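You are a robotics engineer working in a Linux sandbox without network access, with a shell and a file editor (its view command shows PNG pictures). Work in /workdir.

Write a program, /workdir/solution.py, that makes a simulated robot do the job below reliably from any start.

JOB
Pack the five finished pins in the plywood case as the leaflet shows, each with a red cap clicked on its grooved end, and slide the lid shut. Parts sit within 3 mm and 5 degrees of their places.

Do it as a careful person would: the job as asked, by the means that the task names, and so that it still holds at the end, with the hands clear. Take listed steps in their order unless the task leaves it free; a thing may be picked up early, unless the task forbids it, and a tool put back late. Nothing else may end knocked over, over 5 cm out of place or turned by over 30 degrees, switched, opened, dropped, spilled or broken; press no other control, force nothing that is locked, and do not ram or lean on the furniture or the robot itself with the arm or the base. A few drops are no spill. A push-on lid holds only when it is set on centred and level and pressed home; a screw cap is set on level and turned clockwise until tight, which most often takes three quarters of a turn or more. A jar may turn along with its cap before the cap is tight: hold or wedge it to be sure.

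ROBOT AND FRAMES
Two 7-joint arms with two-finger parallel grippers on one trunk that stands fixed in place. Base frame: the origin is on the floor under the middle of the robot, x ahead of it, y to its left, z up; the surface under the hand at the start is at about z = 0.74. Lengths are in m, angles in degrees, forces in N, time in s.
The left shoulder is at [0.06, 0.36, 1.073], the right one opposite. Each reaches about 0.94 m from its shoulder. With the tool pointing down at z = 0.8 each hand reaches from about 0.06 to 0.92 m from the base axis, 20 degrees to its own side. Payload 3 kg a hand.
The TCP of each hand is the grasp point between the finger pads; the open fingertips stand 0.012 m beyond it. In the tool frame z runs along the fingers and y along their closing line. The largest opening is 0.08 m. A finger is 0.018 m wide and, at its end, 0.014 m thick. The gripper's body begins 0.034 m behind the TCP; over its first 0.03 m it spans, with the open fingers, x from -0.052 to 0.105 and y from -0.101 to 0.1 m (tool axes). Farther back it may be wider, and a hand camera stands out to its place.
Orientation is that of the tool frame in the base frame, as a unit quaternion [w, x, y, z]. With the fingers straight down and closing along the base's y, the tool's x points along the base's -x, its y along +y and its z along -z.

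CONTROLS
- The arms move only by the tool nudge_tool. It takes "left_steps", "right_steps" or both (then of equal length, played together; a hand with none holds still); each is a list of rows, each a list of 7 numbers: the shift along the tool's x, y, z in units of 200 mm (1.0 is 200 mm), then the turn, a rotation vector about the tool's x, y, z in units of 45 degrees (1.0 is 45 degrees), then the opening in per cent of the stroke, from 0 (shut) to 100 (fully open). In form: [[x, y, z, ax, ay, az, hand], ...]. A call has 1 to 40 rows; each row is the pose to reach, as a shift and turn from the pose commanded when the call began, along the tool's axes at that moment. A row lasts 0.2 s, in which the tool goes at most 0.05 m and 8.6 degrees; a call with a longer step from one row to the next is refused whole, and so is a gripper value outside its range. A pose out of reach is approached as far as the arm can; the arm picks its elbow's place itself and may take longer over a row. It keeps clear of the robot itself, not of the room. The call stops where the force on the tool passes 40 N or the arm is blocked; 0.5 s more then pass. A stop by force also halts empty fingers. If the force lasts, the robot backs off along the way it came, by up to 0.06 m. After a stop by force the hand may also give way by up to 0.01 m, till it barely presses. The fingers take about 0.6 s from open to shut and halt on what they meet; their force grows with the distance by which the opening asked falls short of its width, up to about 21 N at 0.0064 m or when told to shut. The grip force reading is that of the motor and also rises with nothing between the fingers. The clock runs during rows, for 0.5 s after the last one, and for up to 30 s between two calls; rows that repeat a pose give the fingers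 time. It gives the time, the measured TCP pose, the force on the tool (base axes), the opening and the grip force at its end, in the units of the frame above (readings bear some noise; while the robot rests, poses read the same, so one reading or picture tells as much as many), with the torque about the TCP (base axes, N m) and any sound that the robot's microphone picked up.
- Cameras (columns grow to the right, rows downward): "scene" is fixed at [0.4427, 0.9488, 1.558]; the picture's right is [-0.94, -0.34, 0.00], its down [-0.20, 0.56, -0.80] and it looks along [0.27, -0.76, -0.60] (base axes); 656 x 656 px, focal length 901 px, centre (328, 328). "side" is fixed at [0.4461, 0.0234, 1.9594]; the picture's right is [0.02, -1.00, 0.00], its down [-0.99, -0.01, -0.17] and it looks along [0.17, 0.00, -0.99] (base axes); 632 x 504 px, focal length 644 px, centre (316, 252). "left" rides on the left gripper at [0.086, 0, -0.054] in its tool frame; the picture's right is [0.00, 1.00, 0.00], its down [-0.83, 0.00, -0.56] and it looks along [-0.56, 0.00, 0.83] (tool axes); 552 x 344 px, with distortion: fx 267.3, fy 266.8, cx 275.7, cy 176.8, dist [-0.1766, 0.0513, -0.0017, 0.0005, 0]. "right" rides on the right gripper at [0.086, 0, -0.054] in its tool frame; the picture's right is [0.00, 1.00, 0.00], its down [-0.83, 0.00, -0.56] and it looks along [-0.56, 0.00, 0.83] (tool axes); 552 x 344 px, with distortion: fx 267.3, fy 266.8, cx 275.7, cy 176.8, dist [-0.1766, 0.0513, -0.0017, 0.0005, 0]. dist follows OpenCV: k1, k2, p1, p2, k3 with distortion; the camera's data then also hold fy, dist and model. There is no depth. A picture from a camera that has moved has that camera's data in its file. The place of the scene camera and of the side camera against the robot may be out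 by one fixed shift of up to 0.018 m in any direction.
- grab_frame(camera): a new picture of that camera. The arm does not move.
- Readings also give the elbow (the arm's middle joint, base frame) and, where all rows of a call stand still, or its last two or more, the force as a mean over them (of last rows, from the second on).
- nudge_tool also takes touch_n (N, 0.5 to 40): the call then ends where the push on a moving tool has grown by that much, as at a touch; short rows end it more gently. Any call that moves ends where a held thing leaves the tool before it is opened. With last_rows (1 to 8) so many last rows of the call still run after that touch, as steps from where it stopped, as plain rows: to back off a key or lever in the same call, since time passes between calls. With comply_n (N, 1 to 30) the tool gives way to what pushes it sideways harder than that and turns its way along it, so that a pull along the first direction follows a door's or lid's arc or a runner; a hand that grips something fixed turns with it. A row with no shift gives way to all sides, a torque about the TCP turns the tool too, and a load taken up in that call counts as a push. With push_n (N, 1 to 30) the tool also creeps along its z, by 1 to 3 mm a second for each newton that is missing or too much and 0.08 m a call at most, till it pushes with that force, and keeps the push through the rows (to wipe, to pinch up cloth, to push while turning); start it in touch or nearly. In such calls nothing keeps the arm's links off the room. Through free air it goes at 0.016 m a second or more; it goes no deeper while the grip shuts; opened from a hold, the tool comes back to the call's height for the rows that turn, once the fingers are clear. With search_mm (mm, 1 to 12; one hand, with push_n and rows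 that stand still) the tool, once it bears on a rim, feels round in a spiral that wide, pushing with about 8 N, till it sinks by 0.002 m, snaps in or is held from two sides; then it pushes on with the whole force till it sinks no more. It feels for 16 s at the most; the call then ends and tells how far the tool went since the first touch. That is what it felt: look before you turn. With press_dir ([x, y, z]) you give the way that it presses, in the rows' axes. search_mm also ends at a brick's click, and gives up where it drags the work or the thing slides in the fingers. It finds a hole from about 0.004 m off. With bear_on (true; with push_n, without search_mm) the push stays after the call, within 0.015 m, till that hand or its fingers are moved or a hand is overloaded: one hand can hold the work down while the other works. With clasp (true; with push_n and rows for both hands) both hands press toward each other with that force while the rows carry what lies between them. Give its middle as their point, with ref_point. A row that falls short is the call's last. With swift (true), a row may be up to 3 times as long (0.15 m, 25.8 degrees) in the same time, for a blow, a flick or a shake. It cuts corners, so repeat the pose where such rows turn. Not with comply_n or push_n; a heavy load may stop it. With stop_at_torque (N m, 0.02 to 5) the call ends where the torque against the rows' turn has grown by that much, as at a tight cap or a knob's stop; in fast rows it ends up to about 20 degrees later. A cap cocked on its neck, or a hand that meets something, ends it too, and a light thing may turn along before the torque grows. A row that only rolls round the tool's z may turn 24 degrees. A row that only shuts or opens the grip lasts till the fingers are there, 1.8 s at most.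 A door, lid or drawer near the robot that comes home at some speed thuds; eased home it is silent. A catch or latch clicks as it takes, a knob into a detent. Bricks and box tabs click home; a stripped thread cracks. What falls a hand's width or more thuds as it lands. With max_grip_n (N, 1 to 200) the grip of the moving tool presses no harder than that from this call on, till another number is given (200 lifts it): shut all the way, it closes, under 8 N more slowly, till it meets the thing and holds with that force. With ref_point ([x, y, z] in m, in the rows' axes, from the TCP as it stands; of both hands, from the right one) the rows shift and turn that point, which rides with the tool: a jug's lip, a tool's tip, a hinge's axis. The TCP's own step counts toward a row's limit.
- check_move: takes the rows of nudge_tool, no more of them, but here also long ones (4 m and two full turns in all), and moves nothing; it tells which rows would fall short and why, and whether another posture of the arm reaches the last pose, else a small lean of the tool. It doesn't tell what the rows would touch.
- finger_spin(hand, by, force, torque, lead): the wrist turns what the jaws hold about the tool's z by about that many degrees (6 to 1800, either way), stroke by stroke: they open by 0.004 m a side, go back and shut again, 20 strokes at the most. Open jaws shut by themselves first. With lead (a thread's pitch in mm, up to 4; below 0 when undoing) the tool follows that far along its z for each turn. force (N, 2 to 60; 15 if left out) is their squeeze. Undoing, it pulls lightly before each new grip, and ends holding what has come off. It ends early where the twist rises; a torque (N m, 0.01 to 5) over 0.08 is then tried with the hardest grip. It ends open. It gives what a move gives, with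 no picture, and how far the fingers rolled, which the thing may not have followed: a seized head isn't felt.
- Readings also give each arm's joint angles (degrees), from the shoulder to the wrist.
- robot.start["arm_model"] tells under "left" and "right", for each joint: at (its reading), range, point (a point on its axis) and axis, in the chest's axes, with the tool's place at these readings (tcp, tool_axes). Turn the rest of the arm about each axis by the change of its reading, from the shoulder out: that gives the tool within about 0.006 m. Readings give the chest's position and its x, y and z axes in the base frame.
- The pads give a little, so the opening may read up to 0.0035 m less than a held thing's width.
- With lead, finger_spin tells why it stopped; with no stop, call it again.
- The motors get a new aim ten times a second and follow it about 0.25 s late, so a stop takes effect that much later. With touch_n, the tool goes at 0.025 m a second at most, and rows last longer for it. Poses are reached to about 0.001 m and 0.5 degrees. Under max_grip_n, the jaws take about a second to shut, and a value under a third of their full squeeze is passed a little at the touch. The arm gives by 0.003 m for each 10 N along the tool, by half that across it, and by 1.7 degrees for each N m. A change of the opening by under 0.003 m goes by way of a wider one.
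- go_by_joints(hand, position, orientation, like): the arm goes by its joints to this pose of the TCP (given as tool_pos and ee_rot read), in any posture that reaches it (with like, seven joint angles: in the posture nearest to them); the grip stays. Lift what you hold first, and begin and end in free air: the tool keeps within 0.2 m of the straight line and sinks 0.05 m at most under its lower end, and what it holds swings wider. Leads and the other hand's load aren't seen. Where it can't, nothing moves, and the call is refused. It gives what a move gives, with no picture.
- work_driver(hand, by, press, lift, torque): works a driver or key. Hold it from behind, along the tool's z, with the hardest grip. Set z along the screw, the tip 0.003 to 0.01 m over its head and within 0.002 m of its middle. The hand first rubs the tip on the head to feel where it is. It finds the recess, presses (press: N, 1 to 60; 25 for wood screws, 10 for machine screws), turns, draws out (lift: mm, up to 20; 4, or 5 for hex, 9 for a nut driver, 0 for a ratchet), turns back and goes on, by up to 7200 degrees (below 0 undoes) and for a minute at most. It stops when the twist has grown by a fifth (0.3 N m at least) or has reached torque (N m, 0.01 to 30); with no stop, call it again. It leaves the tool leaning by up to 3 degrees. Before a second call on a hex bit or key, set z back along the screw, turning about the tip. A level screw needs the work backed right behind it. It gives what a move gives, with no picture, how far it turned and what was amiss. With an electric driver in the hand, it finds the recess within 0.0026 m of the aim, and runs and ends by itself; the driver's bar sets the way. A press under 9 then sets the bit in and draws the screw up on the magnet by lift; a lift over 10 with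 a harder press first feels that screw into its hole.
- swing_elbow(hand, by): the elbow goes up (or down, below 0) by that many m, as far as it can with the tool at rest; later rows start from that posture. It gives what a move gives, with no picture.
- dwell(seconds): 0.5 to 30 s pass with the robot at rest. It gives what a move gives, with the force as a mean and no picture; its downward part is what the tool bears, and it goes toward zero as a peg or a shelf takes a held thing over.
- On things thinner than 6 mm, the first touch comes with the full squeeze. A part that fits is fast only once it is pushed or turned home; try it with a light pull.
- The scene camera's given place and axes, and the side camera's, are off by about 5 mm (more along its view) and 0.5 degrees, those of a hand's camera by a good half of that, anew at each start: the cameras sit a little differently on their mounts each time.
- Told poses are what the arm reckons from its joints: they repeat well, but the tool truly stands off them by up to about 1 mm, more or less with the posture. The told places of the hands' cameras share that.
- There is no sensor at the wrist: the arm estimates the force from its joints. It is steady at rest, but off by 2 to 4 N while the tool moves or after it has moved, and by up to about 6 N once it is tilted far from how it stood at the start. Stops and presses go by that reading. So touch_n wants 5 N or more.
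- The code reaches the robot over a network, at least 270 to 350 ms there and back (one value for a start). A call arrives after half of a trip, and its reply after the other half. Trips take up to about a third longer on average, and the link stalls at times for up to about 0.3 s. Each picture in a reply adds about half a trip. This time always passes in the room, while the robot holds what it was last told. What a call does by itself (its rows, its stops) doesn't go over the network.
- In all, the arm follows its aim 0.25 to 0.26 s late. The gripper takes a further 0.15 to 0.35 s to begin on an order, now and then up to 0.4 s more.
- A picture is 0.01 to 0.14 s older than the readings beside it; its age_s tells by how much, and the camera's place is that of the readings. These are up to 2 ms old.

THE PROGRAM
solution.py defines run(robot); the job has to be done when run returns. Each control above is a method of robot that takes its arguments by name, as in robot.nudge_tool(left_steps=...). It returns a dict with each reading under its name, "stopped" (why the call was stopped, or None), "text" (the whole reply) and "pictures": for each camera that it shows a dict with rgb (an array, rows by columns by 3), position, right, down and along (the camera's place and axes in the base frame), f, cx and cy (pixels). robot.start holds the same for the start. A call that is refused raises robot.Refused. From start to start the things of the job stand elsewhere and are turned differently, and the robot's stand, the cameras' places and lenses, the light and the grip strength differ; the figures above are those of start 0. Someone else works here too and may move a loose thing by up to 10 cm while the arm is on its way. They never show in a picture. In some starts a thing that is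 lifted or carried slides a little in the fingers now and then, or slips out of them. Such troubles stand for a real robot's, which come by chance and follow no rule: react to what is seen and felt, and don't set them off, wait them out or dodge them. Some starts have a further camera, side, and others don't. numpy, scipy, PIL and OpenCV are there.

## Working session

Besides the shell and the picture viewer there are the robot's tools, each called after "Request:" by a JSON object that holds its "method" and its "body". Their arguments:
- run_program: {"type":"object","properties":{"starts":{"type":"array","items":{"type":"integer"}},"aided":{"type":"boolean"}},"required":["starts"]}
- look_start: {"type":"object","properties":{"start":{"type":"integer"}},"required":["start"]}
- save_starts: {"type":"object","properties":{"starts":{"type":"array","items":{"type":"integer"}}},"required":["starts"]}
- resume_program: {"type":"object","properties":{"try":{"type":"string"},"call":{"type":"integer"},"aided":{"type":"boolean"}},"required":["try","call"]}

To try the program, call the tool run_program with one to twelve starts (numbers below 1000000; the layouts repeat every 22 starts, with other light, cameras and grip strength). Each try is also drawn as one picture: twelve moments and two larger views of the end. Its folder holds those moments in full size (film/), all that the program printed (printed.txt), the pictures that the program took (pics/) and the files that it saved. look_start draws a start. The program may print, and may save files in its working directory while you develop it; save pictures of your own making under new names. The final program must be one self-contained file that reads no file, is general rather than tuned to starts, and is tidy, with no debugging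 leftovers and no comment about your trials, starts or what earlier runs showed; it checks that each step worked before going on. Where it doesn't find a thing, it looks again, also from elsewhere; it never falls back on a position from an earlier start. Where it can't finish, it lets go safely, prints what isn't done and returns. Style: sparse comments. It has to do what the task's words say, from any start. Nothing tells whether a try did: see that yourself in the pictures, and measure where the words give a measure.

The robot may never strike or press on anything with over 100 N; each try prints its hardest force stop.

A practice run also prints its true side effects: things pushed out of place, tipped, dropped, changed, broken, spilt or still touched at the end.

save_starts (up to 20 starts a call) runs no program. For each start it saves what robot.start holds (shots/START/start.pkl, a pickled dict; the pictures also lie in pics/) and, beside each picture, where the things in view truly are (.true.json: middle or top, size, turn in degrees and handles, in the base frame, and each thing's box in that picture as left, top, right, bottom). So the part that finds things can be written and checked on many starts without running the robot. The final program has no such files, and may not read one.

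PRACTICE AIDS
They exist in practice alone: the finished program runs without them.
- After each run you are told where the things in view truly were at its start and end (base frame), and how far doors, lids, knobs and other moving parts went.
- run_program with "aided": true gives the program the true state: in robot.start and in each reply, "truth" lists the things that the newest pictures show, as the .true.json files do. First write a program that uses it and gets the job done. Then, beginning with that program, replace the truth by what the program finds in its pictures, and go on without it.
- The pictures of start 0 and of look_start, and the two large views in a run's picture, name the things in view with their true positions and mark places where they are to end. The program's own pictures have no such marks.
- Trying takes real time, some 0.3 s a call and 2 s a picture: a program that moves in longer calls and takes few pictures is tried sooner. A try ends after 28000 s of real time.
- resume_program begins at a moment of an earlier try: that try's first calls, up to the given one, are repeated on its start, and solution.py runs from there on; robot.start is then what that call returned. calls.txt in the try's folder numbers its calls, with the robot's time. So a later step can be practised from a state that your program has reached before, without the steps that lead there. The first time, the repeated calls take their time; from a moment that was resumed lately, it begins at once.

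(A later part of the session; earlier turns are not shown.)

View /workdir/view/s20.png

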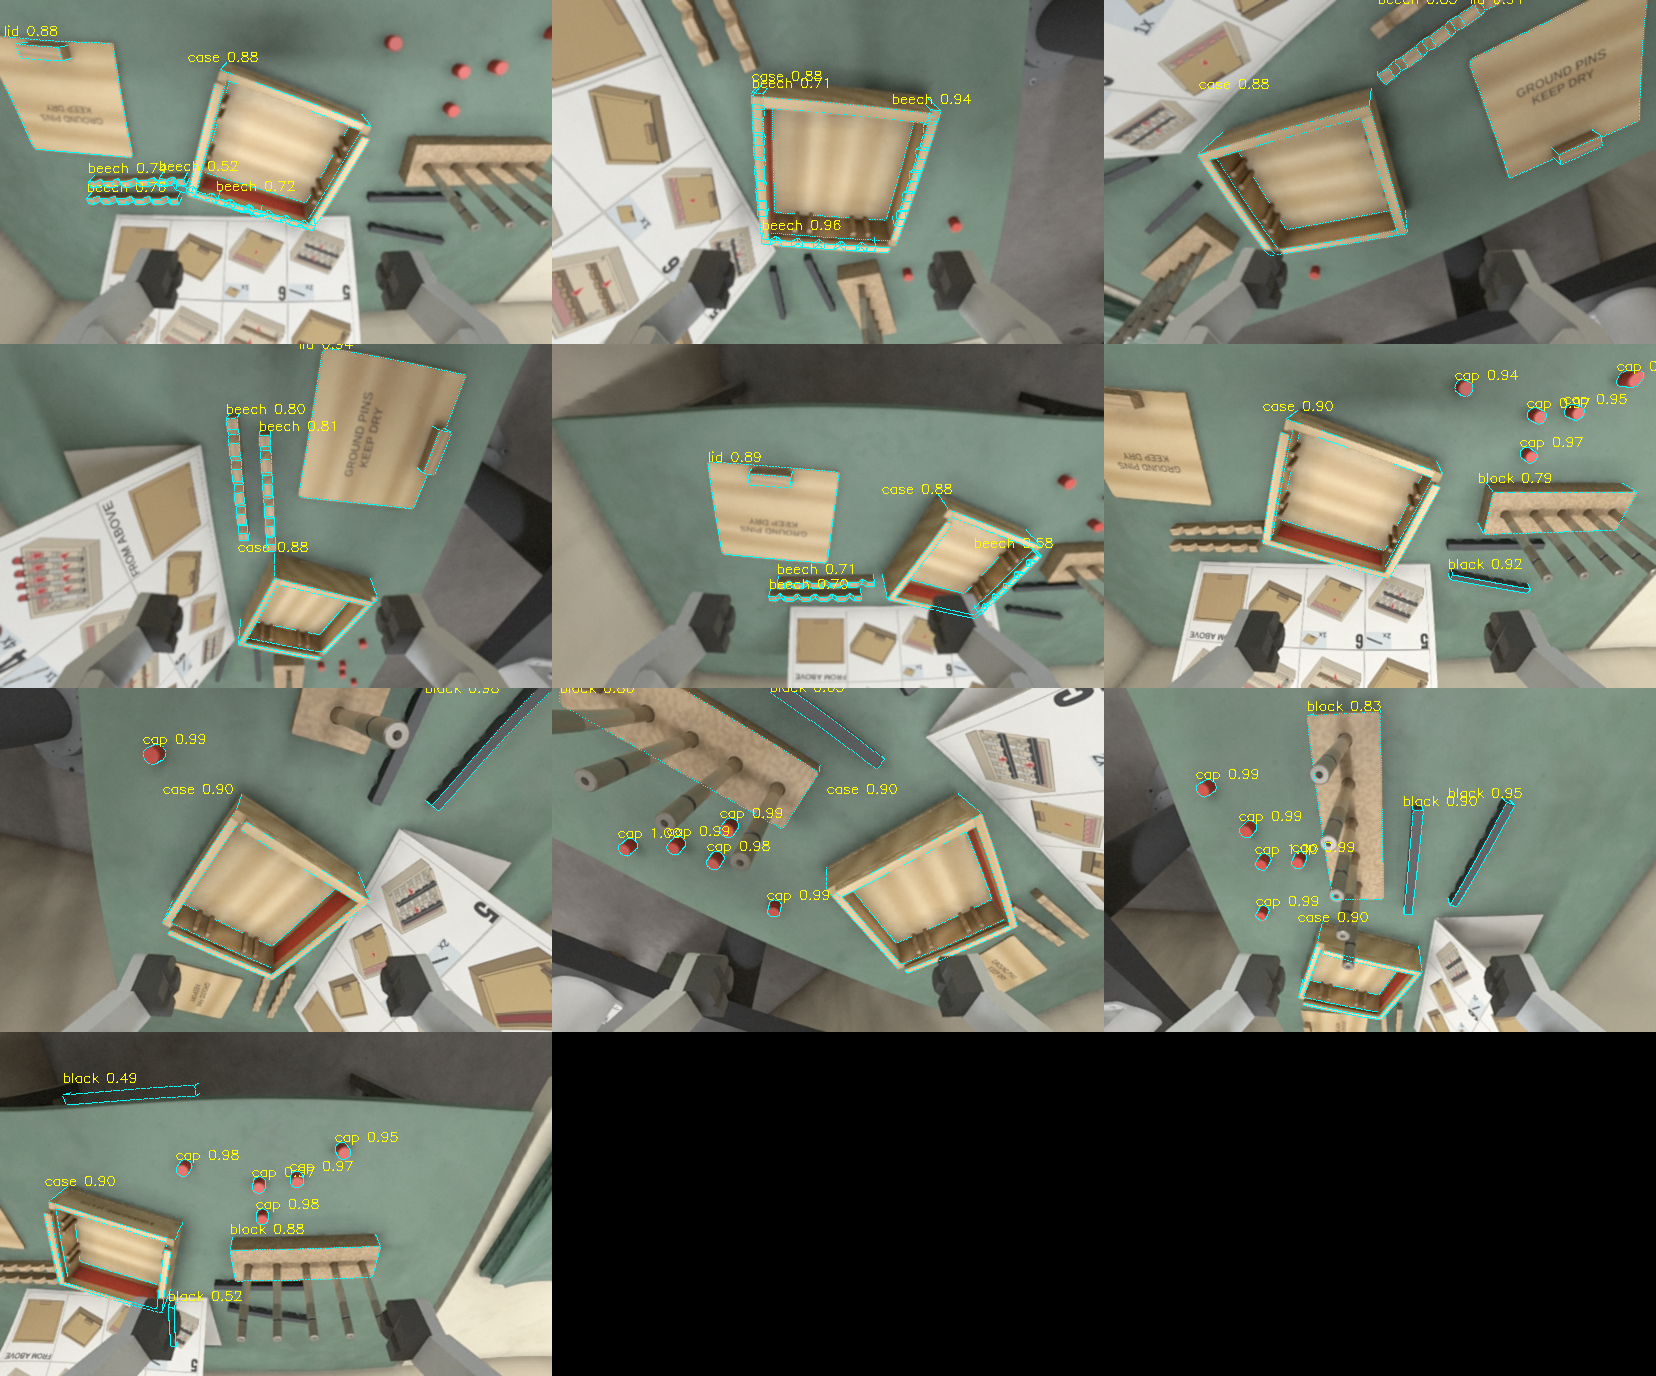

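```bash
cd /workdir && ls && ls src dev tools && cat src/a_geometry.py src/b_shapes.py
```

```text
__pycache__
dev
pics
py
runs
shots
solution.py
src
start0
tools
view
dev:
base0.py
base1.py
debug.py
x_survey.py

src:
a_geometry.py
b_shapes.py
c_vision.py
d_search.py
e_arm.py

tools:
build.sh
dev.py
fit0.py
geo.py
kin.py
layouts.py
montage.py
zoom.py
"""Pack five capped pins into the plywood case as the leaflet shows and slide the lid shut.

Lengths are in mm and angles in degrees. Poses are 4 x 4 matrices in the base frame. A part's
own frame has its origin in the middle of its foot, x away from the robot, y left and z up.
"""
from collections import namedtuple
from itertools import product

import cv2
import numpy as np
from scipy.spatial import ConvexHull
from scipy.spatial.transform import Rotation

TABLE = 740.0
DOWN = np.diag([-1.0, 1.0, -1.0, 1.0])


# ---------------------------------------------------------------- geometry

def shift(x=0.0, y=0.0, z=0.0):
    pose = np.eye(4)
    pose[:3, 3] = x, y, z
    return pose


def twist(step):
    pose = shift(*step[:3])
    pose[:3, :3] = Rotation.from_rotvec(np.radians(step[3:])).as_matrix()
    return pose


def untwist(pose):
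    return np.r_[pose[:3, 3], np.degrees(Rotation.from_matrix(pose[:3, :3]).as_rotvec())]


def turn(x=0.0, y=0.0, z=0.0):
    return twist(np.array([0, 0, 0, x, y, z], float))


def inv(pose):
    return np.linalg.inv(pose)


def apply(pose, points):
    return np.asarray(points, float) @ pose[:3, :3].T + pose[:3, 3]


def on_table(x, y, yaw=0.0):
    return shift(x, y, TABLE) @ turn(z=yaw)


def at(position, pose):
    """The pose's orientation at another position."""
    moved = pose.copy()
    moved[:3, 3] = position
    return moved


def heading(pose):
    return float(np.degrees(np.arctan2(pose[1, 0], pose[0, 0])))


def apart(a, b):
    return float(np.linalg.norm(a[:2, 3] - b[:2, 3]))


def blend(a, b, part):
    step = untwist(inv(a) @ b)
    return a @ twist(step * part)


def unit(vectors):
    return vectors / (np.linalg.norm(vectors, axis=-1, keepdims=True) + 1e-12)


def grid(*axes):
    return np.stack(np.meshgrid(*axes, indexing='ij'), -1).astype(float)


def corners(x, y, z):
    return np.array(list(product(x, y, z)), float)


def pierced(points, eye, planes):
    """Which points a convex solid hides from the eye."""
    depth = points @ planes[:, :3].T + planes[:, 3] + 0.1
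    rate = (eye - points) @ planes[:, :3].T
    cross = -depth / np.where(np.abs(rate) < 1e-9, 1e-9, rate)
    enter = np.where(rate < 0, cross, 0).max(1).clip(0)
    leave = np.where(rate >= 0, cross, 1).min(1).clip(None, 1)
    return leave > enter


# ---------------------------------------------------------------- the parts

class Shape:
    """Straight edges, turned outlines (radius, height) about z, and the convex solids behind them."""

    def __init__(self, size, solids, lines=(), turned=(), spacing=2.0):
        self.size, self.turned = np.array(size, float), turned
        self.planes = [np.unique(ConvexHull(s).equations.round(6), axis=0) for s in solids]
        self.spacing = spacing
        self.edges = [self.along(a, b) for line in lines for a, b in zip(line, line[1:])]

    def along(self, a, b):
        a, b = np.array(a, float), np.array(b, float)
        count = max(1, int(np.linalg.norm(b - a) / self.spacing))
        points = a + (np.arange(1, count + 1) / (count + 1))[:, None] * (b - a)
        return points, np.tile(unit(b - a), (count, 1))

    def rims(self, profile, eye):
        angle = np.radians(np.arange(0, 360, 9))
        out = np.stack([np.cos(angle), np.sin(angle), 0 * angle], 1)
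        bearing, distance = np.arctan2(eye[1], eye[0]), np.hypot(eye[0], eye[1])
        for (r0, z0), (r1, z1), (r2, z2) in zip(profile, profile[1:], profile[2:]):
            ring = r1 * out + [0, 0, z1]
            below = ((eye - ring) * ((z1 - z0) * out + [0, 0, r0 - r1])).sum(1) > 0
            above = ((eye - ring) * ((z2 - z1) * out + [0, 0, r1 - r2])).sum(1) > 0
            yield ring[below != above], np.cross([0, 0, 1], out)[below != above]
            if r1 == r2 < distance:
                for side in bearing + np.array([-1, 1]) * np.arccos(r1 / distance):
                    x, y = r1 * np.cos(side), r1 * np.sin(side)
                    yield self.along((x, y, z1), (x, y, z2))

    def hides(self, points, eye):
        return np.any([pierced(points, eye, planes) for planes in self.planes], axis=0)

    def outline(self, eye):
        """Points on the edges that the eye sees, their directions and the edge each is on."""
        edges = self.edges + [rim for profile in self.turned for rim in self.rims(profile, eye)]
        points, directions = (np.concatenate(part) for part in zip(*edges))
        edge = np.concatenate([np.full(len(e[0]), k) for k, e in enumerate(edges)])
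        seen = ~self.hides(points, eye)
        return points[seen], directions[seen], edge[seen]

    def cloud(self, gap=8.0):
        half = self.size[:2] / 2
        spans = (-half[0], half[0]), (-half[1], half[1]), (0, self.size[2])
        return grid(*[np.linspace(a, b, int((b - a) / gap) + 2) for a, b in spans]).reshape(-1, 3)


def loop(x, y, z):
    return [(x[0], y[0], z), (x[1], y[0], z), (x[1], y[1], z), (x[0], y[1], z), (x[0], y[0], z)]


def posts(x, y, z):
    return [[(a, b, z[0]), (a, b, z[1])] for a in x for b in y]


def drum(radius, z):
    return [(radius * np.cos(a), radius * np.sin(a), h) for a in np.arange(12) * np.pi / 6 for h in z]


FLOOR, LEDGE, RIM = 6.0, 46.2, 58.0
INNER_X, INNER_Y, SLOT_X, PITCH = 79.25, 85.25, 38.0, 32.0
PIN_LEVEL, PIN_FOOT, PIN_LENGTH, CAPPED_LENGTH, HOLE_PITCH = 26.5, 8.0, 150.0, 153.0, 45.0
HANDLE_X, PLATE, HANDLE_TOP = -71.5, 4.0, 24.0


def case_shape():
    x, y = INNER_X, INNER_Y
    solids = [corners((-88, 88), (-95, 95), (0, FLOOR)), corners((-88, -x), (-95, 95), (0, LEDGE)),
              corners((x, 88), (-95, 95), (0, RIM))]
    lines = [loop((-x, x), (-y, y), FLOOR)]
    for s in (-1, 1):
        solids += [corners((-88, 88), (s * y, s * 95), (0, LEDGE)), corners((-76, 88), (s * y, s * 95), (52.2, RIM)),
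                   corners((-76, 88), (s * 90.5, s * 95), (0, RIM))]
        solids += [corners((c - 12.4, c + 12.4), (s * 78.7, s * y), (0, 44)) for c in (-SLOT_X, SLOT_X)]
        lines += [[(x, 0, RIM), (x, s * y, RIM), (-76, s * y, RIM), (-76, s * 95, RIM), (88, s * 95, RIM), (88, 0, RIM)],
                  [(-x, 0, LEDGE), (-x, s * y, LEDGE), (x, s * y, LEDGE)],
                  [(-88, 0, LEDGE), (-88, s * 95, LEDGE), (-88, s * 95, 0)], [(88, s * 95, 0), (88, s * 95, RIM)]]
    return Shape((176, 190, RIM), solids, lines, spacing=2.5)


def beech_shape():
    top = [(-84.5, 20.0)]
    for notch in PITCH * np.arange(-2, 3):
        top += [(notch - 8, 20.0), (notch, 12.0), (notch + 8, 20.0)]
    top.append((84.5, 20.0))
    solids = [[(x, y, z) for x in (-6, 6) for y, h in pair for z in (0, h)] for pair in zip(top, top[1:])]
    lines = [[(x, y, z) for y, z in top] for x in (-6, 6)] + posts((-6, 6), (-84.5, 84.5), (0, 20))
    lines += [[(-6, y, z), (6, y, z)] for y, z in top]
    return Shape((12, 169, 20), solids + [corners((-6, 6), (-84.5, 84.5), (0, 12))], lines, spacing=1.5)


def block_shape(x, y, z, spacing):
    x, y = (-x / 2, x / 2), (-y / 2, y / 2)
    return Shape((2 * x[1], 2 * y[1], z), [corners(x, y, (0, z))], [loop(x, y, z)] + posts(x, y, (0, z)), spacing=spacing)


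def lid_shape():
    x, y = (HANDLE_X - 8, HANDLE_X + 8), (-27.5, 27.5)
    plate = [(-83.5, -89.5), (77.5, -89.5), (83.5, -86.5), (83.5, 86.5), (77.5, 89.5), (-83.5, 89.5), (-83.5, -89.5)]
    solids = [[(*p, z) for p in plate for z in (0, PLATE)], corners(x, y, (0, HANDLE_TOP))]
    lines = [[(*p, PLATE) for p in plate], loop(x, y, HANDLE_TOP)] + posts(x, y, (PLATE, HANDLE_TOP))
    return Shape((167, 179, PLATE), solids, lines)


def cap_profile(z):
    return [(0, z), (8.5, z), (8.5, z + 16.5), (7.0, z + 18), (0, z + 18)]


PIN_PROFILE = [(0, 0), (5, 0), (6, 1), (6, PIN_LENGTH - 1), (5, PIN_LENGTH), (0, PIN_LENGTH)]
SHAPES = {
    'case': case_shape(),
    'beech comb': beech_shape(),
    'black comb': block_shape(12, 169, 17, 1.5),
    'block': block_shape(70, 230, 32, 2.5),
    'lid': lid_shape(),
    'cap': Shape((17, 17, 18), [drum(7.0, (0.5, 17.5))], turned=[cap_profile(0)], spacing=1.0),
    'pin': Shape((12, 12, PIN_LENGTH), [drum(5.0, (1, 149))], turned=[PIN_PROFILE]),
    'capped pin': Shape((17, 17, CAPPED_LENGTH), [drum(5.0, (1, 149)), drum(8.3, (135.2, 151))],
                        turned=[PIN_PROFILE, cap_profile(CAPPED_LENGTH - 18)], spacing=1.5),
}
FINGER_CORNERS = np.r_[corners((-11, 11), (-0.5, 17), (-7, 14)), corners((-13, 13), (8, 29), (-45, -18))]
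FINGER = Shape((0, 0, 0), [FINGER_CORNERS])
```

```bash
cd /workdir && cat src/c_vision.py src/d_search.py
```

```text
# ---------------------------------------------------------------- vision

Thing = namedtuple('Thing', 'kind pose score')


class Shot:
    """A hand camera's picture, with the place it was taken from."""

    def __init__(self, picture, tool, opening, mount):
        self.lens, self.tool = picture, tool
        self.fingers = [tool @ turn(z=side) @ shift(y=opening / 2) for side in (0, 180)]
        self.told = self.told_pose(picture)
        self.pose = self.told @ mount
        rgb = np.asarray(picture['rgb'], np.float32)
        self.linear = cv2.GaussianBlur((rgb / 255) ** 2.2, (0, 0), 0.5)
        self.log = np.log(cv2.GaussianBlur(rgb, (0, 0), 0.8) + 12)
        du, dv = (cv2.Sobel(self.log, cv2.CV_32F, k, 1 - k, scale=1 / 8) for k in (1, 0))
        self.tensor = np.stack([(du * du).sum(2), (du * dv).sum(2), (dv * dv).sum(2)], -1)

    @staticmethod
    def told_pose(picture):
        pose = shift(*1000 * np.array(picture['position']))
        axes = np.array([picture['right'], picture['down'], picture['along']]).T
        pose[:3, :3] = Rotation.from_matrix(axes).as_matrix()
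        return pose

    def pixels(self, local):
        lens = self.lens
        k1, k2, p1, p2, k3 = lens.get('dist', (0,) * 5)
        depth = np.maximum(local[..., 2], 1.0)
        x, y = np.clip(local[..., 0] / depth, -3, 3), np.clip(local[..., 1] / depth, -3, 3)
        r = x * x + y * y
        gain = 1 + r * (k1 + r * (k2 + r * k3))
        u = x * gain + 2 * p1 * x * y + p2 * (r + 2 * x * x)
        v = y * gain + 2 * p2 * x * y + p1 * (r + 2 * y * y)
        return np.stack([lens['f'] * u + lens['cx'], lens.get('fy', lens['f']) * v + lens['cy']], -1)

    def project(self, points):
        return self.pixels(apply(inv(self.pose), points))

    def sees(self, points, others=()):
        """Which points are in the picture and not behind the fingers or the other things."""
        pixel = self.project(points)
        seen = np.all((pixel > 3) & (pixel < np.array(self.log.shape[1::-1]) - 4), axis=-1)
        for shape, pose in [(FINGER, f) for f in self.fingers] + [(SHAPES[t.kind], t.pose) for t in others]:
            seen &= ~shape.hides(apply(inv(pose), points), apply(inv(pose), self.pose[:3, 3]))
        return seen

    def outline(self, shape, pose, others):
        """Visible edge points: place on the shape, pixel, normal, edge number, pixels per camera mm."""
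        points, directions, edge = shape.outline(apply(inv(pose), self.pose[:3, 3]))
        seen = self.sees(apply(pose, points), others)
        to_camera = inv(self.pose) @ pose
        local = apply(to_camera, points[seen])
        pixel = self.pixels(local)
        slope = np.stack([(self.pixels(local + 0.01 * e) - pixel) / 0.01 for e in np.eye(3)], -1)
        tangent = unit(np.einsum('nij,nj->ni', slope, directions[seen] @ to_camera[:3, :3].T))
        return points[seen], pixel, tangent[:, ::-1] * [-1, 1], edge[seen], slope

    def crispness(self, pixel, normal):
        """From 0 to 1: how plainly an edge with that normal passes through each pixel."""
        uu, uv, vv = np.moveaxis(sample(self.tensor, pixel), -1, 0)
        across = uu * normal[:, 0] ** 2 + 2 * uv * normal[:, 0] * normal[:, 1] + vv * normal[:, 1] ** 2
        lead = np.sqrt(across.clip(0)) - np.sqrt((uu + vv - across).clip(0))
        return np.tanh(lead.clip(0) / 0.07)

    def nearest_edges(self, pixel, normal, reach):
        """How far along each normal the picture has an edge, and how much to trust it."""
        steps = np.arange(-reach - 1, reach + 1.01, 0.5)
        line = pixel[:, None] + steps[:, None] * normal[:, None]
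        side = 1.2 * normal[:, None, ::-1] * [-1, 1]
        values = sum(sample(self.linear, line + k * side, cv2.INTER_CUBIC) for k in (-1, 0, 1)) / 3
        change = np.linalg.norm(values[:, 2:] - values[:, :-2], axis=2)
        contrast = change / (np.linalg.norm(values[:, 1:-1], axis=2) + 0.02)
        peak = (change[:, 1:-1] >= change[:, :-2]) & (change[:, 1:-1] > change[:, 2:])
        merit = peak * np.tanh(contrast[:, 1:-1] / 0.3) * np.exp(-(steps[2:-2] / reach) ** 2)
        rows, best = np.arange(len(pixel)), merit.argmax(1) + 1
        a, b, c = (change[rows, best + k] for k in (-1, 0, 1))
        offset = steps[best + 1] + 0.25 * ((a - c) / np.minimum(a - 2 * b + c, -1e-9)).clip(-1, 1)
        return offset, (merit.max(1) > 0) * ((contrast[rows, best] - 0.03) / 0.15).clip(0, 1)


def sample(image, pixel, mode=cv2.INTER_LINEAR, outside=0.0):
    pixel = np.asarray(pixel, np.float32)
    if not pixel.size:
        return np.zeros(pixel.shape[:-1] + image.shape[2:], np.float32)
    sheet = pixel if pixel.ndim == 3 else pixel[None]
    return cv2.remap(image, sheet, None, mode, borderValue=outside).reshape(pixel.shape[:-1] + image.shape[2:])


def motion(points, slope, to_camera):
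    """Pixels per mm and per degree of the shape's six motions, for each point."""
    linear = slope @ to_camera[:3, :3]
    return np.concatenate([linear, np.radians(np.cross(points[:, None], linear))], 2)


def support(shot, shape, pose, others=()):
    _, pixel, normal, _, _ = shot.outline(shape, pose, others)
    return float(shot.crispness(pixel, normal).mean()) if len(pixel) >= 12 else 0.0


def align(shot, shape, pose, spans, pivot=(0, 0, 0), others=()):
    """The best pose on a lattice that spans so far along each of the shape's motions."""
    points, pixel, normal, _, slope = shot.outline(shape, pose, others)
    if len(points) < 12:
        return pose
    pick = np.linspace(0, len(points) - 1, min(len(points), 160)).astype(int)
    rate = motion(points[pick] - pivot, slope[pick], inv(shot.pose) @ pose)
    speed = np.percentile(np.linalg.norm(rate, axis=1), 85, axis=0)
    halves = np.array(spans) * speed / 1.5
    while np.prod(2 * np.ceil(halves) + 1) > 12000:
        halves *= 0.9
    steps = grid(*[np.linspace(-s, s, 2 * int(n) + 1) for s, n in zip(spans, np.ceil(halves))]).reshape(-1, 6)
    merit = shot.crispness(pixel[pick] + np.einsum('nij,kj->kni', rate, steps), normal[pick]).mean(1)
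    merit -= 0.02 * ((steps / (np.array(spans) + 1e-9)) ** 2).sum(1)
    return pose @ shift(*pivot) @ twist(steps[merit.argmax()]) @ inv(shift(*pivot))


def edge_equations(shot, shape, pose, reach, pivot, others):
    """Rates for the shape's and the camera's motions, the offsets to explain, and their weights."""
    points, pixel, normal, edge, slope = shot.outline(shape, pose, others)
    offset, trust = shot.nearest_edges(pixel, normal, reach)
    if reach < 3.5:
        gap = pixel[:, None] - pixel
        crowded = (np.abs(gap).max(2) < 3) & (edge[:, None] != edge) & (np.abs(normal @ normal.T) > 0.8)
        trust = trust * np.where(crowded.any(1), 0.1, 1)
    to_camera = inv(shot.pose) @ pose
    own = motion(points - pivot, slope, to_camera)
    camera = -motion(apply(to_camera, points), slope, np.eye(4))
    return np.einsum('ni,nij->nj', normal, np.concatenate([own, camera], 2)), offset, trust


def robust_step(rates, offset, trust, give, strayed, scale):
    step, stiffness = np.zeros(len(give)), 1 / (np.array(give) + 1e-4) ** 2
    for _ in range(8):
        weight = 0.5 * trust / (1 + ((offset - rates @ step) / scale) ** 2) ** 2
        step = np.linalg.solve(rates.T @ (rates * weight[:, None]) + np.diag(stiffness),
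                               rates.T @ (weight * offset) - stiffness * strayed)
        scale = max(0.8 * scale, 0.4)
    return step


def fit(shot, kind, guess, give, spans=None, pivot=(0, 0, 0), others=()):
    """Lay a part's edges on the picture's. give: how far each of its motions may be off the guess."""
    shape, about = SHAPES[kind], shift(*pivot)
    pose = guess if spans is None else align(shot, shape, guess, spans, pivot, others)
    for reach in (4, 3, 2, 2):
        rates, offset, trust = edge_equations(shot, shape, pose, reach, pivot, others)
        strayed = untwist(inv(guess @ about) @ pose @ about)
        pose = pose @ about @ twist(robust_step(rates[:, :6], offset, trust, give, strayed, reach / 2)) @ inv(about)
    return Thing(kind, pose, support(shot, shape, pose, others))


def calibrate(shots, pose, others=()):
    """The camera's error on its mount, from several pictures of the case at rest."""
    shape, count, mount, level = SHAPES['case'], len(shots), np.eye(4), pose
    poses = [fit(s, 'case', pose, (20, 20, 10, 0.5, 0.5, 10), (12, 12, 9, 0, 0, 0), others=others).pose for s in shots]
    give = np.r_[50, 50, 0.3, 0, 0, 20, 3, 3, 6, 0.4, 0.4, 0.4, np.tile([0.25, 0.25, 0.25, 0.03, 0.03, 0.03], count)]
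    for reach in (4, 3, 3, 2, 2):
        blocks = []
        for k, shot in enumerate(shots):
            rates, offset, trust = edge_equations(shot, shape, poses[k], reach, (0, 0, 0), others)
            offset = offset + rates[:, :6] @ untwist(inv(pose) @ poses[k])
            blocks.append((np.c_[rates, np.kron(np.eye(count)[k], rates[:, :6])], offset, trust))
        rates, offset, trust = (np.concatenate(part) for part in zip(*blocks))
        start = np.r_[np.zeros(12), np.concatenate([untwist(inv(pose) @ p) for p in poses])]
        strayed = np.r_[untwist(inv(level) @ pose), untwist(mount), np.zeros(6 * count)]
        step = start + robust_step(rates, offset - rates @ start, trust, give, strayed + start, reach / 2)
        pose, mount = pose @ twist(step[:6]), mount @ twist(step[6:12])
        poses = [pose @ twist(own) for own in step[12:].reshape(count, 6)]
        for shot in shots:
            shot.pose = shot.told @ mount
    scatter = max(apart(pose, p) for p in poses)
    return mount, Thing('case', pose, min(support(s, shape, pose, others) for s in shots)), scatter


def table_colour(shot):
    points = grid(np.arange(550, 980, 10), np.arange(-450, 450, 10), [TABLE]).reshape(-1, 3)
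    colours = sample(shot.log, shot.project(points[shot.sees(points)]))
    redness = colours[:, 0] - colours[:, 1]
    return np.median(colours[redness <= np.percentile(redness, 60)], axis=0)


def ramp(values, low, high):
    return ((values - low) / (high - low)).clip(0, 1)


def tinted(shot, table, tint):
    """From 0 to 1: how far each pixel has that tint against the table's colour; 0.5 behind the fingers."""
    r, g, b = np.moveaxis(shot.log - table, -1, 0)
    red = ramp(r - g, 0.55, 0.75)
    image = {'red': red, 'wood': ramp(r - b, 0.25, 0.42) * (1 - red),
             'black': ramp(b - g + (r - g) / 2, 0.04, 0.12) * ramp(-g, 0.3, 0.5) * (1 - red)}[tint]
    image = np.ascontiguousarray(image, np.float32)
    for finger in shot.fingers:
        cv2.fillConvexPoly(image, cv2.convexHull(shot.project(apply(finger, FINGER_CORNERS)).astype(np.int32)), 0.5)
    return image


def rectangles(shot, image, size, middle, radius, yaws):
    """Poses at which a box of that size on the table would show as a patch of the image, best first."""
    n = int((radius + np.hypot(size[0], size[1]) / 2 + 12) / 2)
    axis = 2.0 * np.arange(-n, n + 1)
    levels = [sample(image, shot.project(grid(middle[0] + axis, middle[1] + axis, [TABLE + z])[:, :, 0]), outside=0.5)
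              for z in (0, size[2])]
    found = []
    for yaw in yaws:
        c, s = np.cos(np.radians(yaw)), np.sin(np.radians(yaw))
        warp = np.array([[c, s, n * (1 - c - s)], [-s, c, n * (1 - c + s)]])
        turned = [cv2.warpAffine(level, warp, level.shape, flags=cv2.WARP_INVERSE_MAP | 1) for level in levels]
        sides = []
        for k in (0, 1):
            window = (3, 2 * int(0.22 * size[1 - k]) + 1)[::2 * k - 1]
            strip = np.minimum(*[cv2.blur(level, window) for level in turned])
            inner, outer = round(size[k] / 4 - 2), round(size[k] / 4 + 2.5)
            sides += [np.roll(strip, way * inner, k) - np.roll(strip, way * outer, k) for way in (-1, 1)]
        merit = 0.7 * np.mean(sides, 0) + 0.3 * np.min(sides, 0)
        for i, j in np.argwhere((merit > 0.27) & (merit >= cv2.dilate(merit, np.ones((7, 7))))):
            x, y = c * axis[i] - s * axis[j], s * axis[i] + c * axis[j]
            if np.hypot(x, y) < radius:
                found.append((merit[i, j], middle[0] + x, middle[1] + y, yaw))
    poses = []
    for _, x, y, yaw in sorted(found, reverse=True):
        if not any(covers(pose, size, (x, y, TABLE), 6) for pose in poses):
            poses.append(on_table(x, y, yaw))
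    return poses


def covers(pose, size, point, margin):
    return bool(np.all(np.abs(apply(inv(pose), point)[:2]) < np.array(size[:2]) / 2 + margin))


Search = namedtuple('Search', 'tint size yaws least')
SEARCHES = {
    'case': Search('wood', (176, 190, 50), range(-56, 57, 4), 0.55),
    'lid': Search('wood', (167, 179, 4), range(-60, 61, 4), 0.6),
    'block': Search('wood', (70, 230, 32), range(-60, 61, 4), 0.6),
    'beech comb': Search('wood', (12, 169, 15), range(-90, 90, 3), 0.4),
    'black comb': Search('black', (12, 169, 17), range(-90, 90, 3), 0.45),
    'cap': Search('red', (15, 15, 18), (0,), 0.7),
}
ON_TABLE = (6, 6, 0, 0, 0, 4)


def find(shot, table, kind, middle, radius, others=()):
    """The things of a kind that stand on the table within the radius, best first."""
    search, found = SEARCHES[kind], []
    spans = (3, 3, 0, 0, 0, 0) if kind == 'cap' else (4, 5, 0, 0, 0, 2)
    give = ON_TABLE if kind != 'cap' else (6, 6, 0, 0, 0, 0)
    for guess in rectangles(shot, tinted(shot, table, search.tint), search.size, middle, radius, search.yaws)[:9]:
        place = guess[:3, 3]
        if not (500 < place[0] < 1000) or any(covers(t.pose, SHAPES[t.kind].size, place, 3) for t in [*others, *found]):
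            continue
        if shot.sees(apply(guess, SHAPES[kind].cloud(12))).mean() < 0.6:
            continue
        thing = fit(shot, kind, guess, give, spans, others=others)
        if thing.score > search.least:
            found.append(thing)
    return sorted(found, key=lambda thing: -thing.score)
```

```bash
cd /workdir && cat src/e_arm.py; cat tools/build.sh; cat dev/debug.py; cat py
```

```text
# ---------------------------------------------------------------- the arms

class Setback(Exception):
    """A step went wrong in a way that another attempt may mend."""


HAND_BOXES = [((-24, -102, -50), (24, 102, -34)), ((-35, -104, -130), (35, 104, -50)), ((-53, -25, -130), (0, 25, -55)),
              ((0, -22, -130), (106, 22, -34)), ((-60, -60, -270), (60, 60, -130))]
FINGER_STEPS = [(15, -6, 12), (19, -12, -6), (23, -18, -12), (27, -34, -18)]
WRIST_BACK, WRIST_ASIDE, EASY_STRETCH, FULL_STRETCH = 207.0, 88.0, 692.0, 710.0


def clearance(tool, opening, points):
    """The least distance from the hand to the points."""
    if not len(points):
        return np.inf
    boxes = HAND_BOXES + [((-9.5, low, z0), (9.5, low + thick, z1)) for thick, z0, z1 in FINGER_STEPS
                          for low in (opening / 2, -opening / 2 - thick)]
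    local = apply(inv(tool), points)
    beyond = [np.maximum(np.array(low) - local, local - np.array(high)) for low, high in boxes]
    return min(float((np.linalg.norm(b.clip(0), axis=1) + b.max(1).clip(None, 0)).min()) for b in beyond)


class Arm:
    def __init__(self, robot, side):
        self.robot, self.side, self.sign = robot, side, 1 if side == 'left' else -1
        self.model, self.chest = robot.start['arm_model'][side], shift(*1000 * np.array(robot.start['chest position']))
        self.chest[:3, :3] = np.array(robot.start['chest axes']).T
        self.shoulder = apply(self.chest, 1000 * np.array(self.model['point'][0]))
        self.mount, self.table, self.load, self.grip = np.eye(4), None, None, 80.0
        self.read(robot.start)
        self.camera = inv(self.tool) @ Shot.told_pose(robot.start['pictures'].get(side) or self.picture())

    def read(self, reply):
        w, x, y, z = reply[self.side + '_ee_rot']
        self.tool = shift(*1000 * np.array(reply[self.side + '_tool_pos']))
        self.tool[:3, :3] = Rotation.from_quat([x, y, z, w]).as_matrix()
        self.opening, self.joints = 1000 * reply[self.side + '_width'], np.array(reply[self.side + '_joint angles'])
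        self.stopped, self.heard = reply.get('stopped'), str(reply.get('heard') or '')
        if self.load and self.opening < self.load.width - 4:
            raise Setback(f'the {self.load.kind} left the fingers')

    def picture(self):
        return self.robot.grab_frame(camera=self.side)['pictures'][self.side]

    def look(self):
        picture = self.picture()
        self.tool = Shot.told_pose(picture) @ inv(self.camera)
        shot = Shot(picture, self.tool, self.opening, self.mount)
        if self.table is None:
            self.table = table_colour(shot)
        return shot

    def stretch(self, tool):
        """How far the wrist has to be from the shoulder for a pose."""
        x, y, z = apply(inv(tool), self.shoulder)
        return float(np.hypot(np.hypot(x, y) - WRIST_ASIDE, z + WRIST_BACK))

    def play(self, steps, **options):
        rows = [[*map(float, step / [200, 200, 200, 45, 45, 45]), self.grip / 0.8] for step in steps]
        self.read(self.robot.nudge_tool(**{self.side + '_steps': rows}, **options))

    def move(self, *poses, step=42.0, touch=None, **options):
        """Go straight through the poses. False if a touch that was felt for ended it."""
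        path, last = [], self.tool
        for pose in poses:
            gap = untwist(inv(last) @ pose)
            count = int(max(np.linalg.norm(gap[:3]) / step, np.linalg.norm(gap[3:]) / 7.5)) + 1
            path += [blend(last, pose, (k + 1) / count) for k in range(count)]
            last = pose
        if touch:
            options['touch_n'] = touch
        while path:
            steps = [untwist(inv(self.tool) @ pose) for pose in path[:40]]
            count = next((k for k, s in enumerate(steps) if np.linalg.norm(s[3:]) > 160), len(steps))
            self.play(steps[:count], **options)
            if self.stopped and touch:
                return False
            miss = untwist(inv(self.tool) @ path[count - 1])
            if self.stopped or np.linalg.norm(miss[:3]) > 7 or np.linalg.norm(miss[3:]) > 4:
                raise Setback(f'the {self.side} arm did not get there ({self.stopped})')
            path = path[count:]
        return True

    def settle(self, goal, within=0.3):
        for _ in range(4):
            miss = untwist(inv(self.tool) @ goal)
            if np.linalg.norm(miss[:2]) < within and abs(miss[2]) < 3 * within and np.abs(miss[3:]).max() < within:
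                return
            self.move(goal, step=15)

    def set_grip(self, opening):
        self.grip = float(opening)
        if opening:
            self.load = None
        self.play([np.zeros(6)])

    def yaw_and_lean(self, tool):
        """A pose as a yaw within the wrist's range and a lean from pointing down."""
        up = -tool[:3, 2]
        lean = unit(np.cross([0, 0, 1], up)) * np.degrees(np.arccos(up[2].clip(-1, 1)))
        middle = -60 * self.sign
        return (heading(turn(*-lean) @ tool @ DOWN) - middle + 180) % 360 - 180 + middle, lean

    def travel(self, goal, level):
        """Up to the level, across with the wrist turning the way it can, and down to the goal."""
        start, end = (pose[:3, 3].clip([-np.inf, -np.inf, level], None) for pose in (self.tool, goal))
        (yaw0, lean0), (yaw1, lean1) = self.yaw_and_lean(self.tool), self.yaw_and_lean(goal)
        parts = np.linspace(0, 1, int(abs(yaw1 - yaw0) / 60) + 2)
        across = [at(start + t * (end - start), turn(*lean0 + t * (lean1 - lean0)) @ turn(z=yaw0 + t * (yaw1 - yaw0)) @ DOWN)
                  for t in parts]
        self.move(*across[int(self.tool[2, 3] >= level):], goal)

    def forward(self, joints):
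        pose = shift(*1000 * np.array(self.model['tcp']))
        pose[:3, :3] = np.array(self.model['tool_axes']).T
        for point, axis, change in list(zip(self.model['point'], self.model['axis'], joints - self.model['at']))[::-1]:
            hinge = shift(*1000 * np.array(point))
            pose = hinge @ turn(*change * unit(np.array(axis))) @ inv(hinge) @ pose
        return self.chest @ pose

    def swing(self, goal, posture, hops=2):
        """Change the arm's posture by its joints, in hops along the straight way to the goal."""
        start, first = self.tool[:3, 3], self.joints
        for part in np.arange(1, hops + 1) / hops:
            like = first + part * (np.array(posture) - first)
            pose = goal if part == 1 else at(start + part * (goal[:3, 3] - start), self.forward(like))
            x, y, z, w = Rotation.from_matrix(pose[:3, :3]).as_quat()
            try:
                self.read(self.robot.go_by_joints(hand=self.side, position=(pose[:3, 3] / 1000).tolist(),
                                                  orientation=[w, x, y, z], like=like.tolist()))
            except self.robot.Refused as refusal:
                if hops > 4:
                    raise Setback(f'the {self.side} arm cannot change its posture ({refusal})') from None
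                return self.swing(goal, posture, hops + 1)
            if self.stopped:
                raise Setback(f'the {self.side} arm did not get there ({self.stopped})')


#!/bin/bash
# build.sh final | build.sh [extra dev files]
cd /workdir
if [ "$1" = final ]; then cat src/[a-z]_*.py > solution.py; else cat src/[a-z]_*.py "$@" dev/debug.py > solution.py; fi
python3 -m py_compile solution.py && wc -l solution.py


import pickle as _pk, sys as _sys, time as _time
np.set_printoptions(precision=1, suppress=True, linewidth=220)
_LOG = []; _OUT = open('trace.txt', 'w'); _N = [0]
def _where(depth=2):
    f = _sys._getframe(depth); names = []
    while f and len(names) < 3:
        n = f.f_code.co_name
        if not n.startswith(('_', '<')) and n not in ('move', 'play', 'read', 'attempt'): names.append(n)
        f = f.f_back
    return '<'.join(names)
def note(*a):
    print(*a, file=_OUT); _OUT.flush()
def _show(p): return np.r_[p[:3, 3] - [0, 0, TABLE], untwist(p)[3:]]
_read, _look, _fit = Arm.read, Arm.look, fit
def _r(self, reply):
    _N[0] += 1
    try: _read(self, reply)
    finally:
        y, l = self.yaw_and_lean(self.tool)
        note('%3d %5.1f' % (_N[0] - 2, reply['time_s']), self.side[0], _where(), self.tool[:3, 3] - [0, 0, TABLE], 'yaw %.1f' % y, l[:2], 'w %.1f' % self.opening,
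             'F', np.array(reply[self.side + '_contact_force']), 'q', *self.joints.round().astype(int), self.heard, (self.stopped or '')[:130])
def _l(self):
    before = self.tool; shot = _look(self); _N[0] += 1
    shot.number = _N[0] - 2
    _LOG.append(dict(n=shot.number, side=self.side, opening=self.opening, mount=self.mount, table=self.table, where=_where(), fits=[]))
    shot.entry = _LOG[-1]
    note('%3d LOOK' % shot.number, self.side[0], _where(), 'drift', untwist(inv(before) @ self.tool)[:3])
    return shot
def fit(shot, kind, guess, *a, **k):
    t = _fit(shot, kind, guess, *a, **k)
    if hasattr(shot, 'entry'): shot.entry['fits'].append(tuple(t))
    note('      fit', _where(), kind, _show(t.pose), 'd', untwist(inv(guess) @ t.pose), '%.2f' % t.score)
    return t
Arm.read, Arm.look = _r, _l
_run = run
def run(robot):
    try: _run(robot)
    finally: _pk.dump(_LOG, open('log.pkl', 'wb'))
#!/bin/bash
PYTHONPATH=$PYTHONPATH:/workdir/tools OMP_NUM_THREADS=1 OPENBLAS_NUM_THREADS=1 exec python3 "$@"
```

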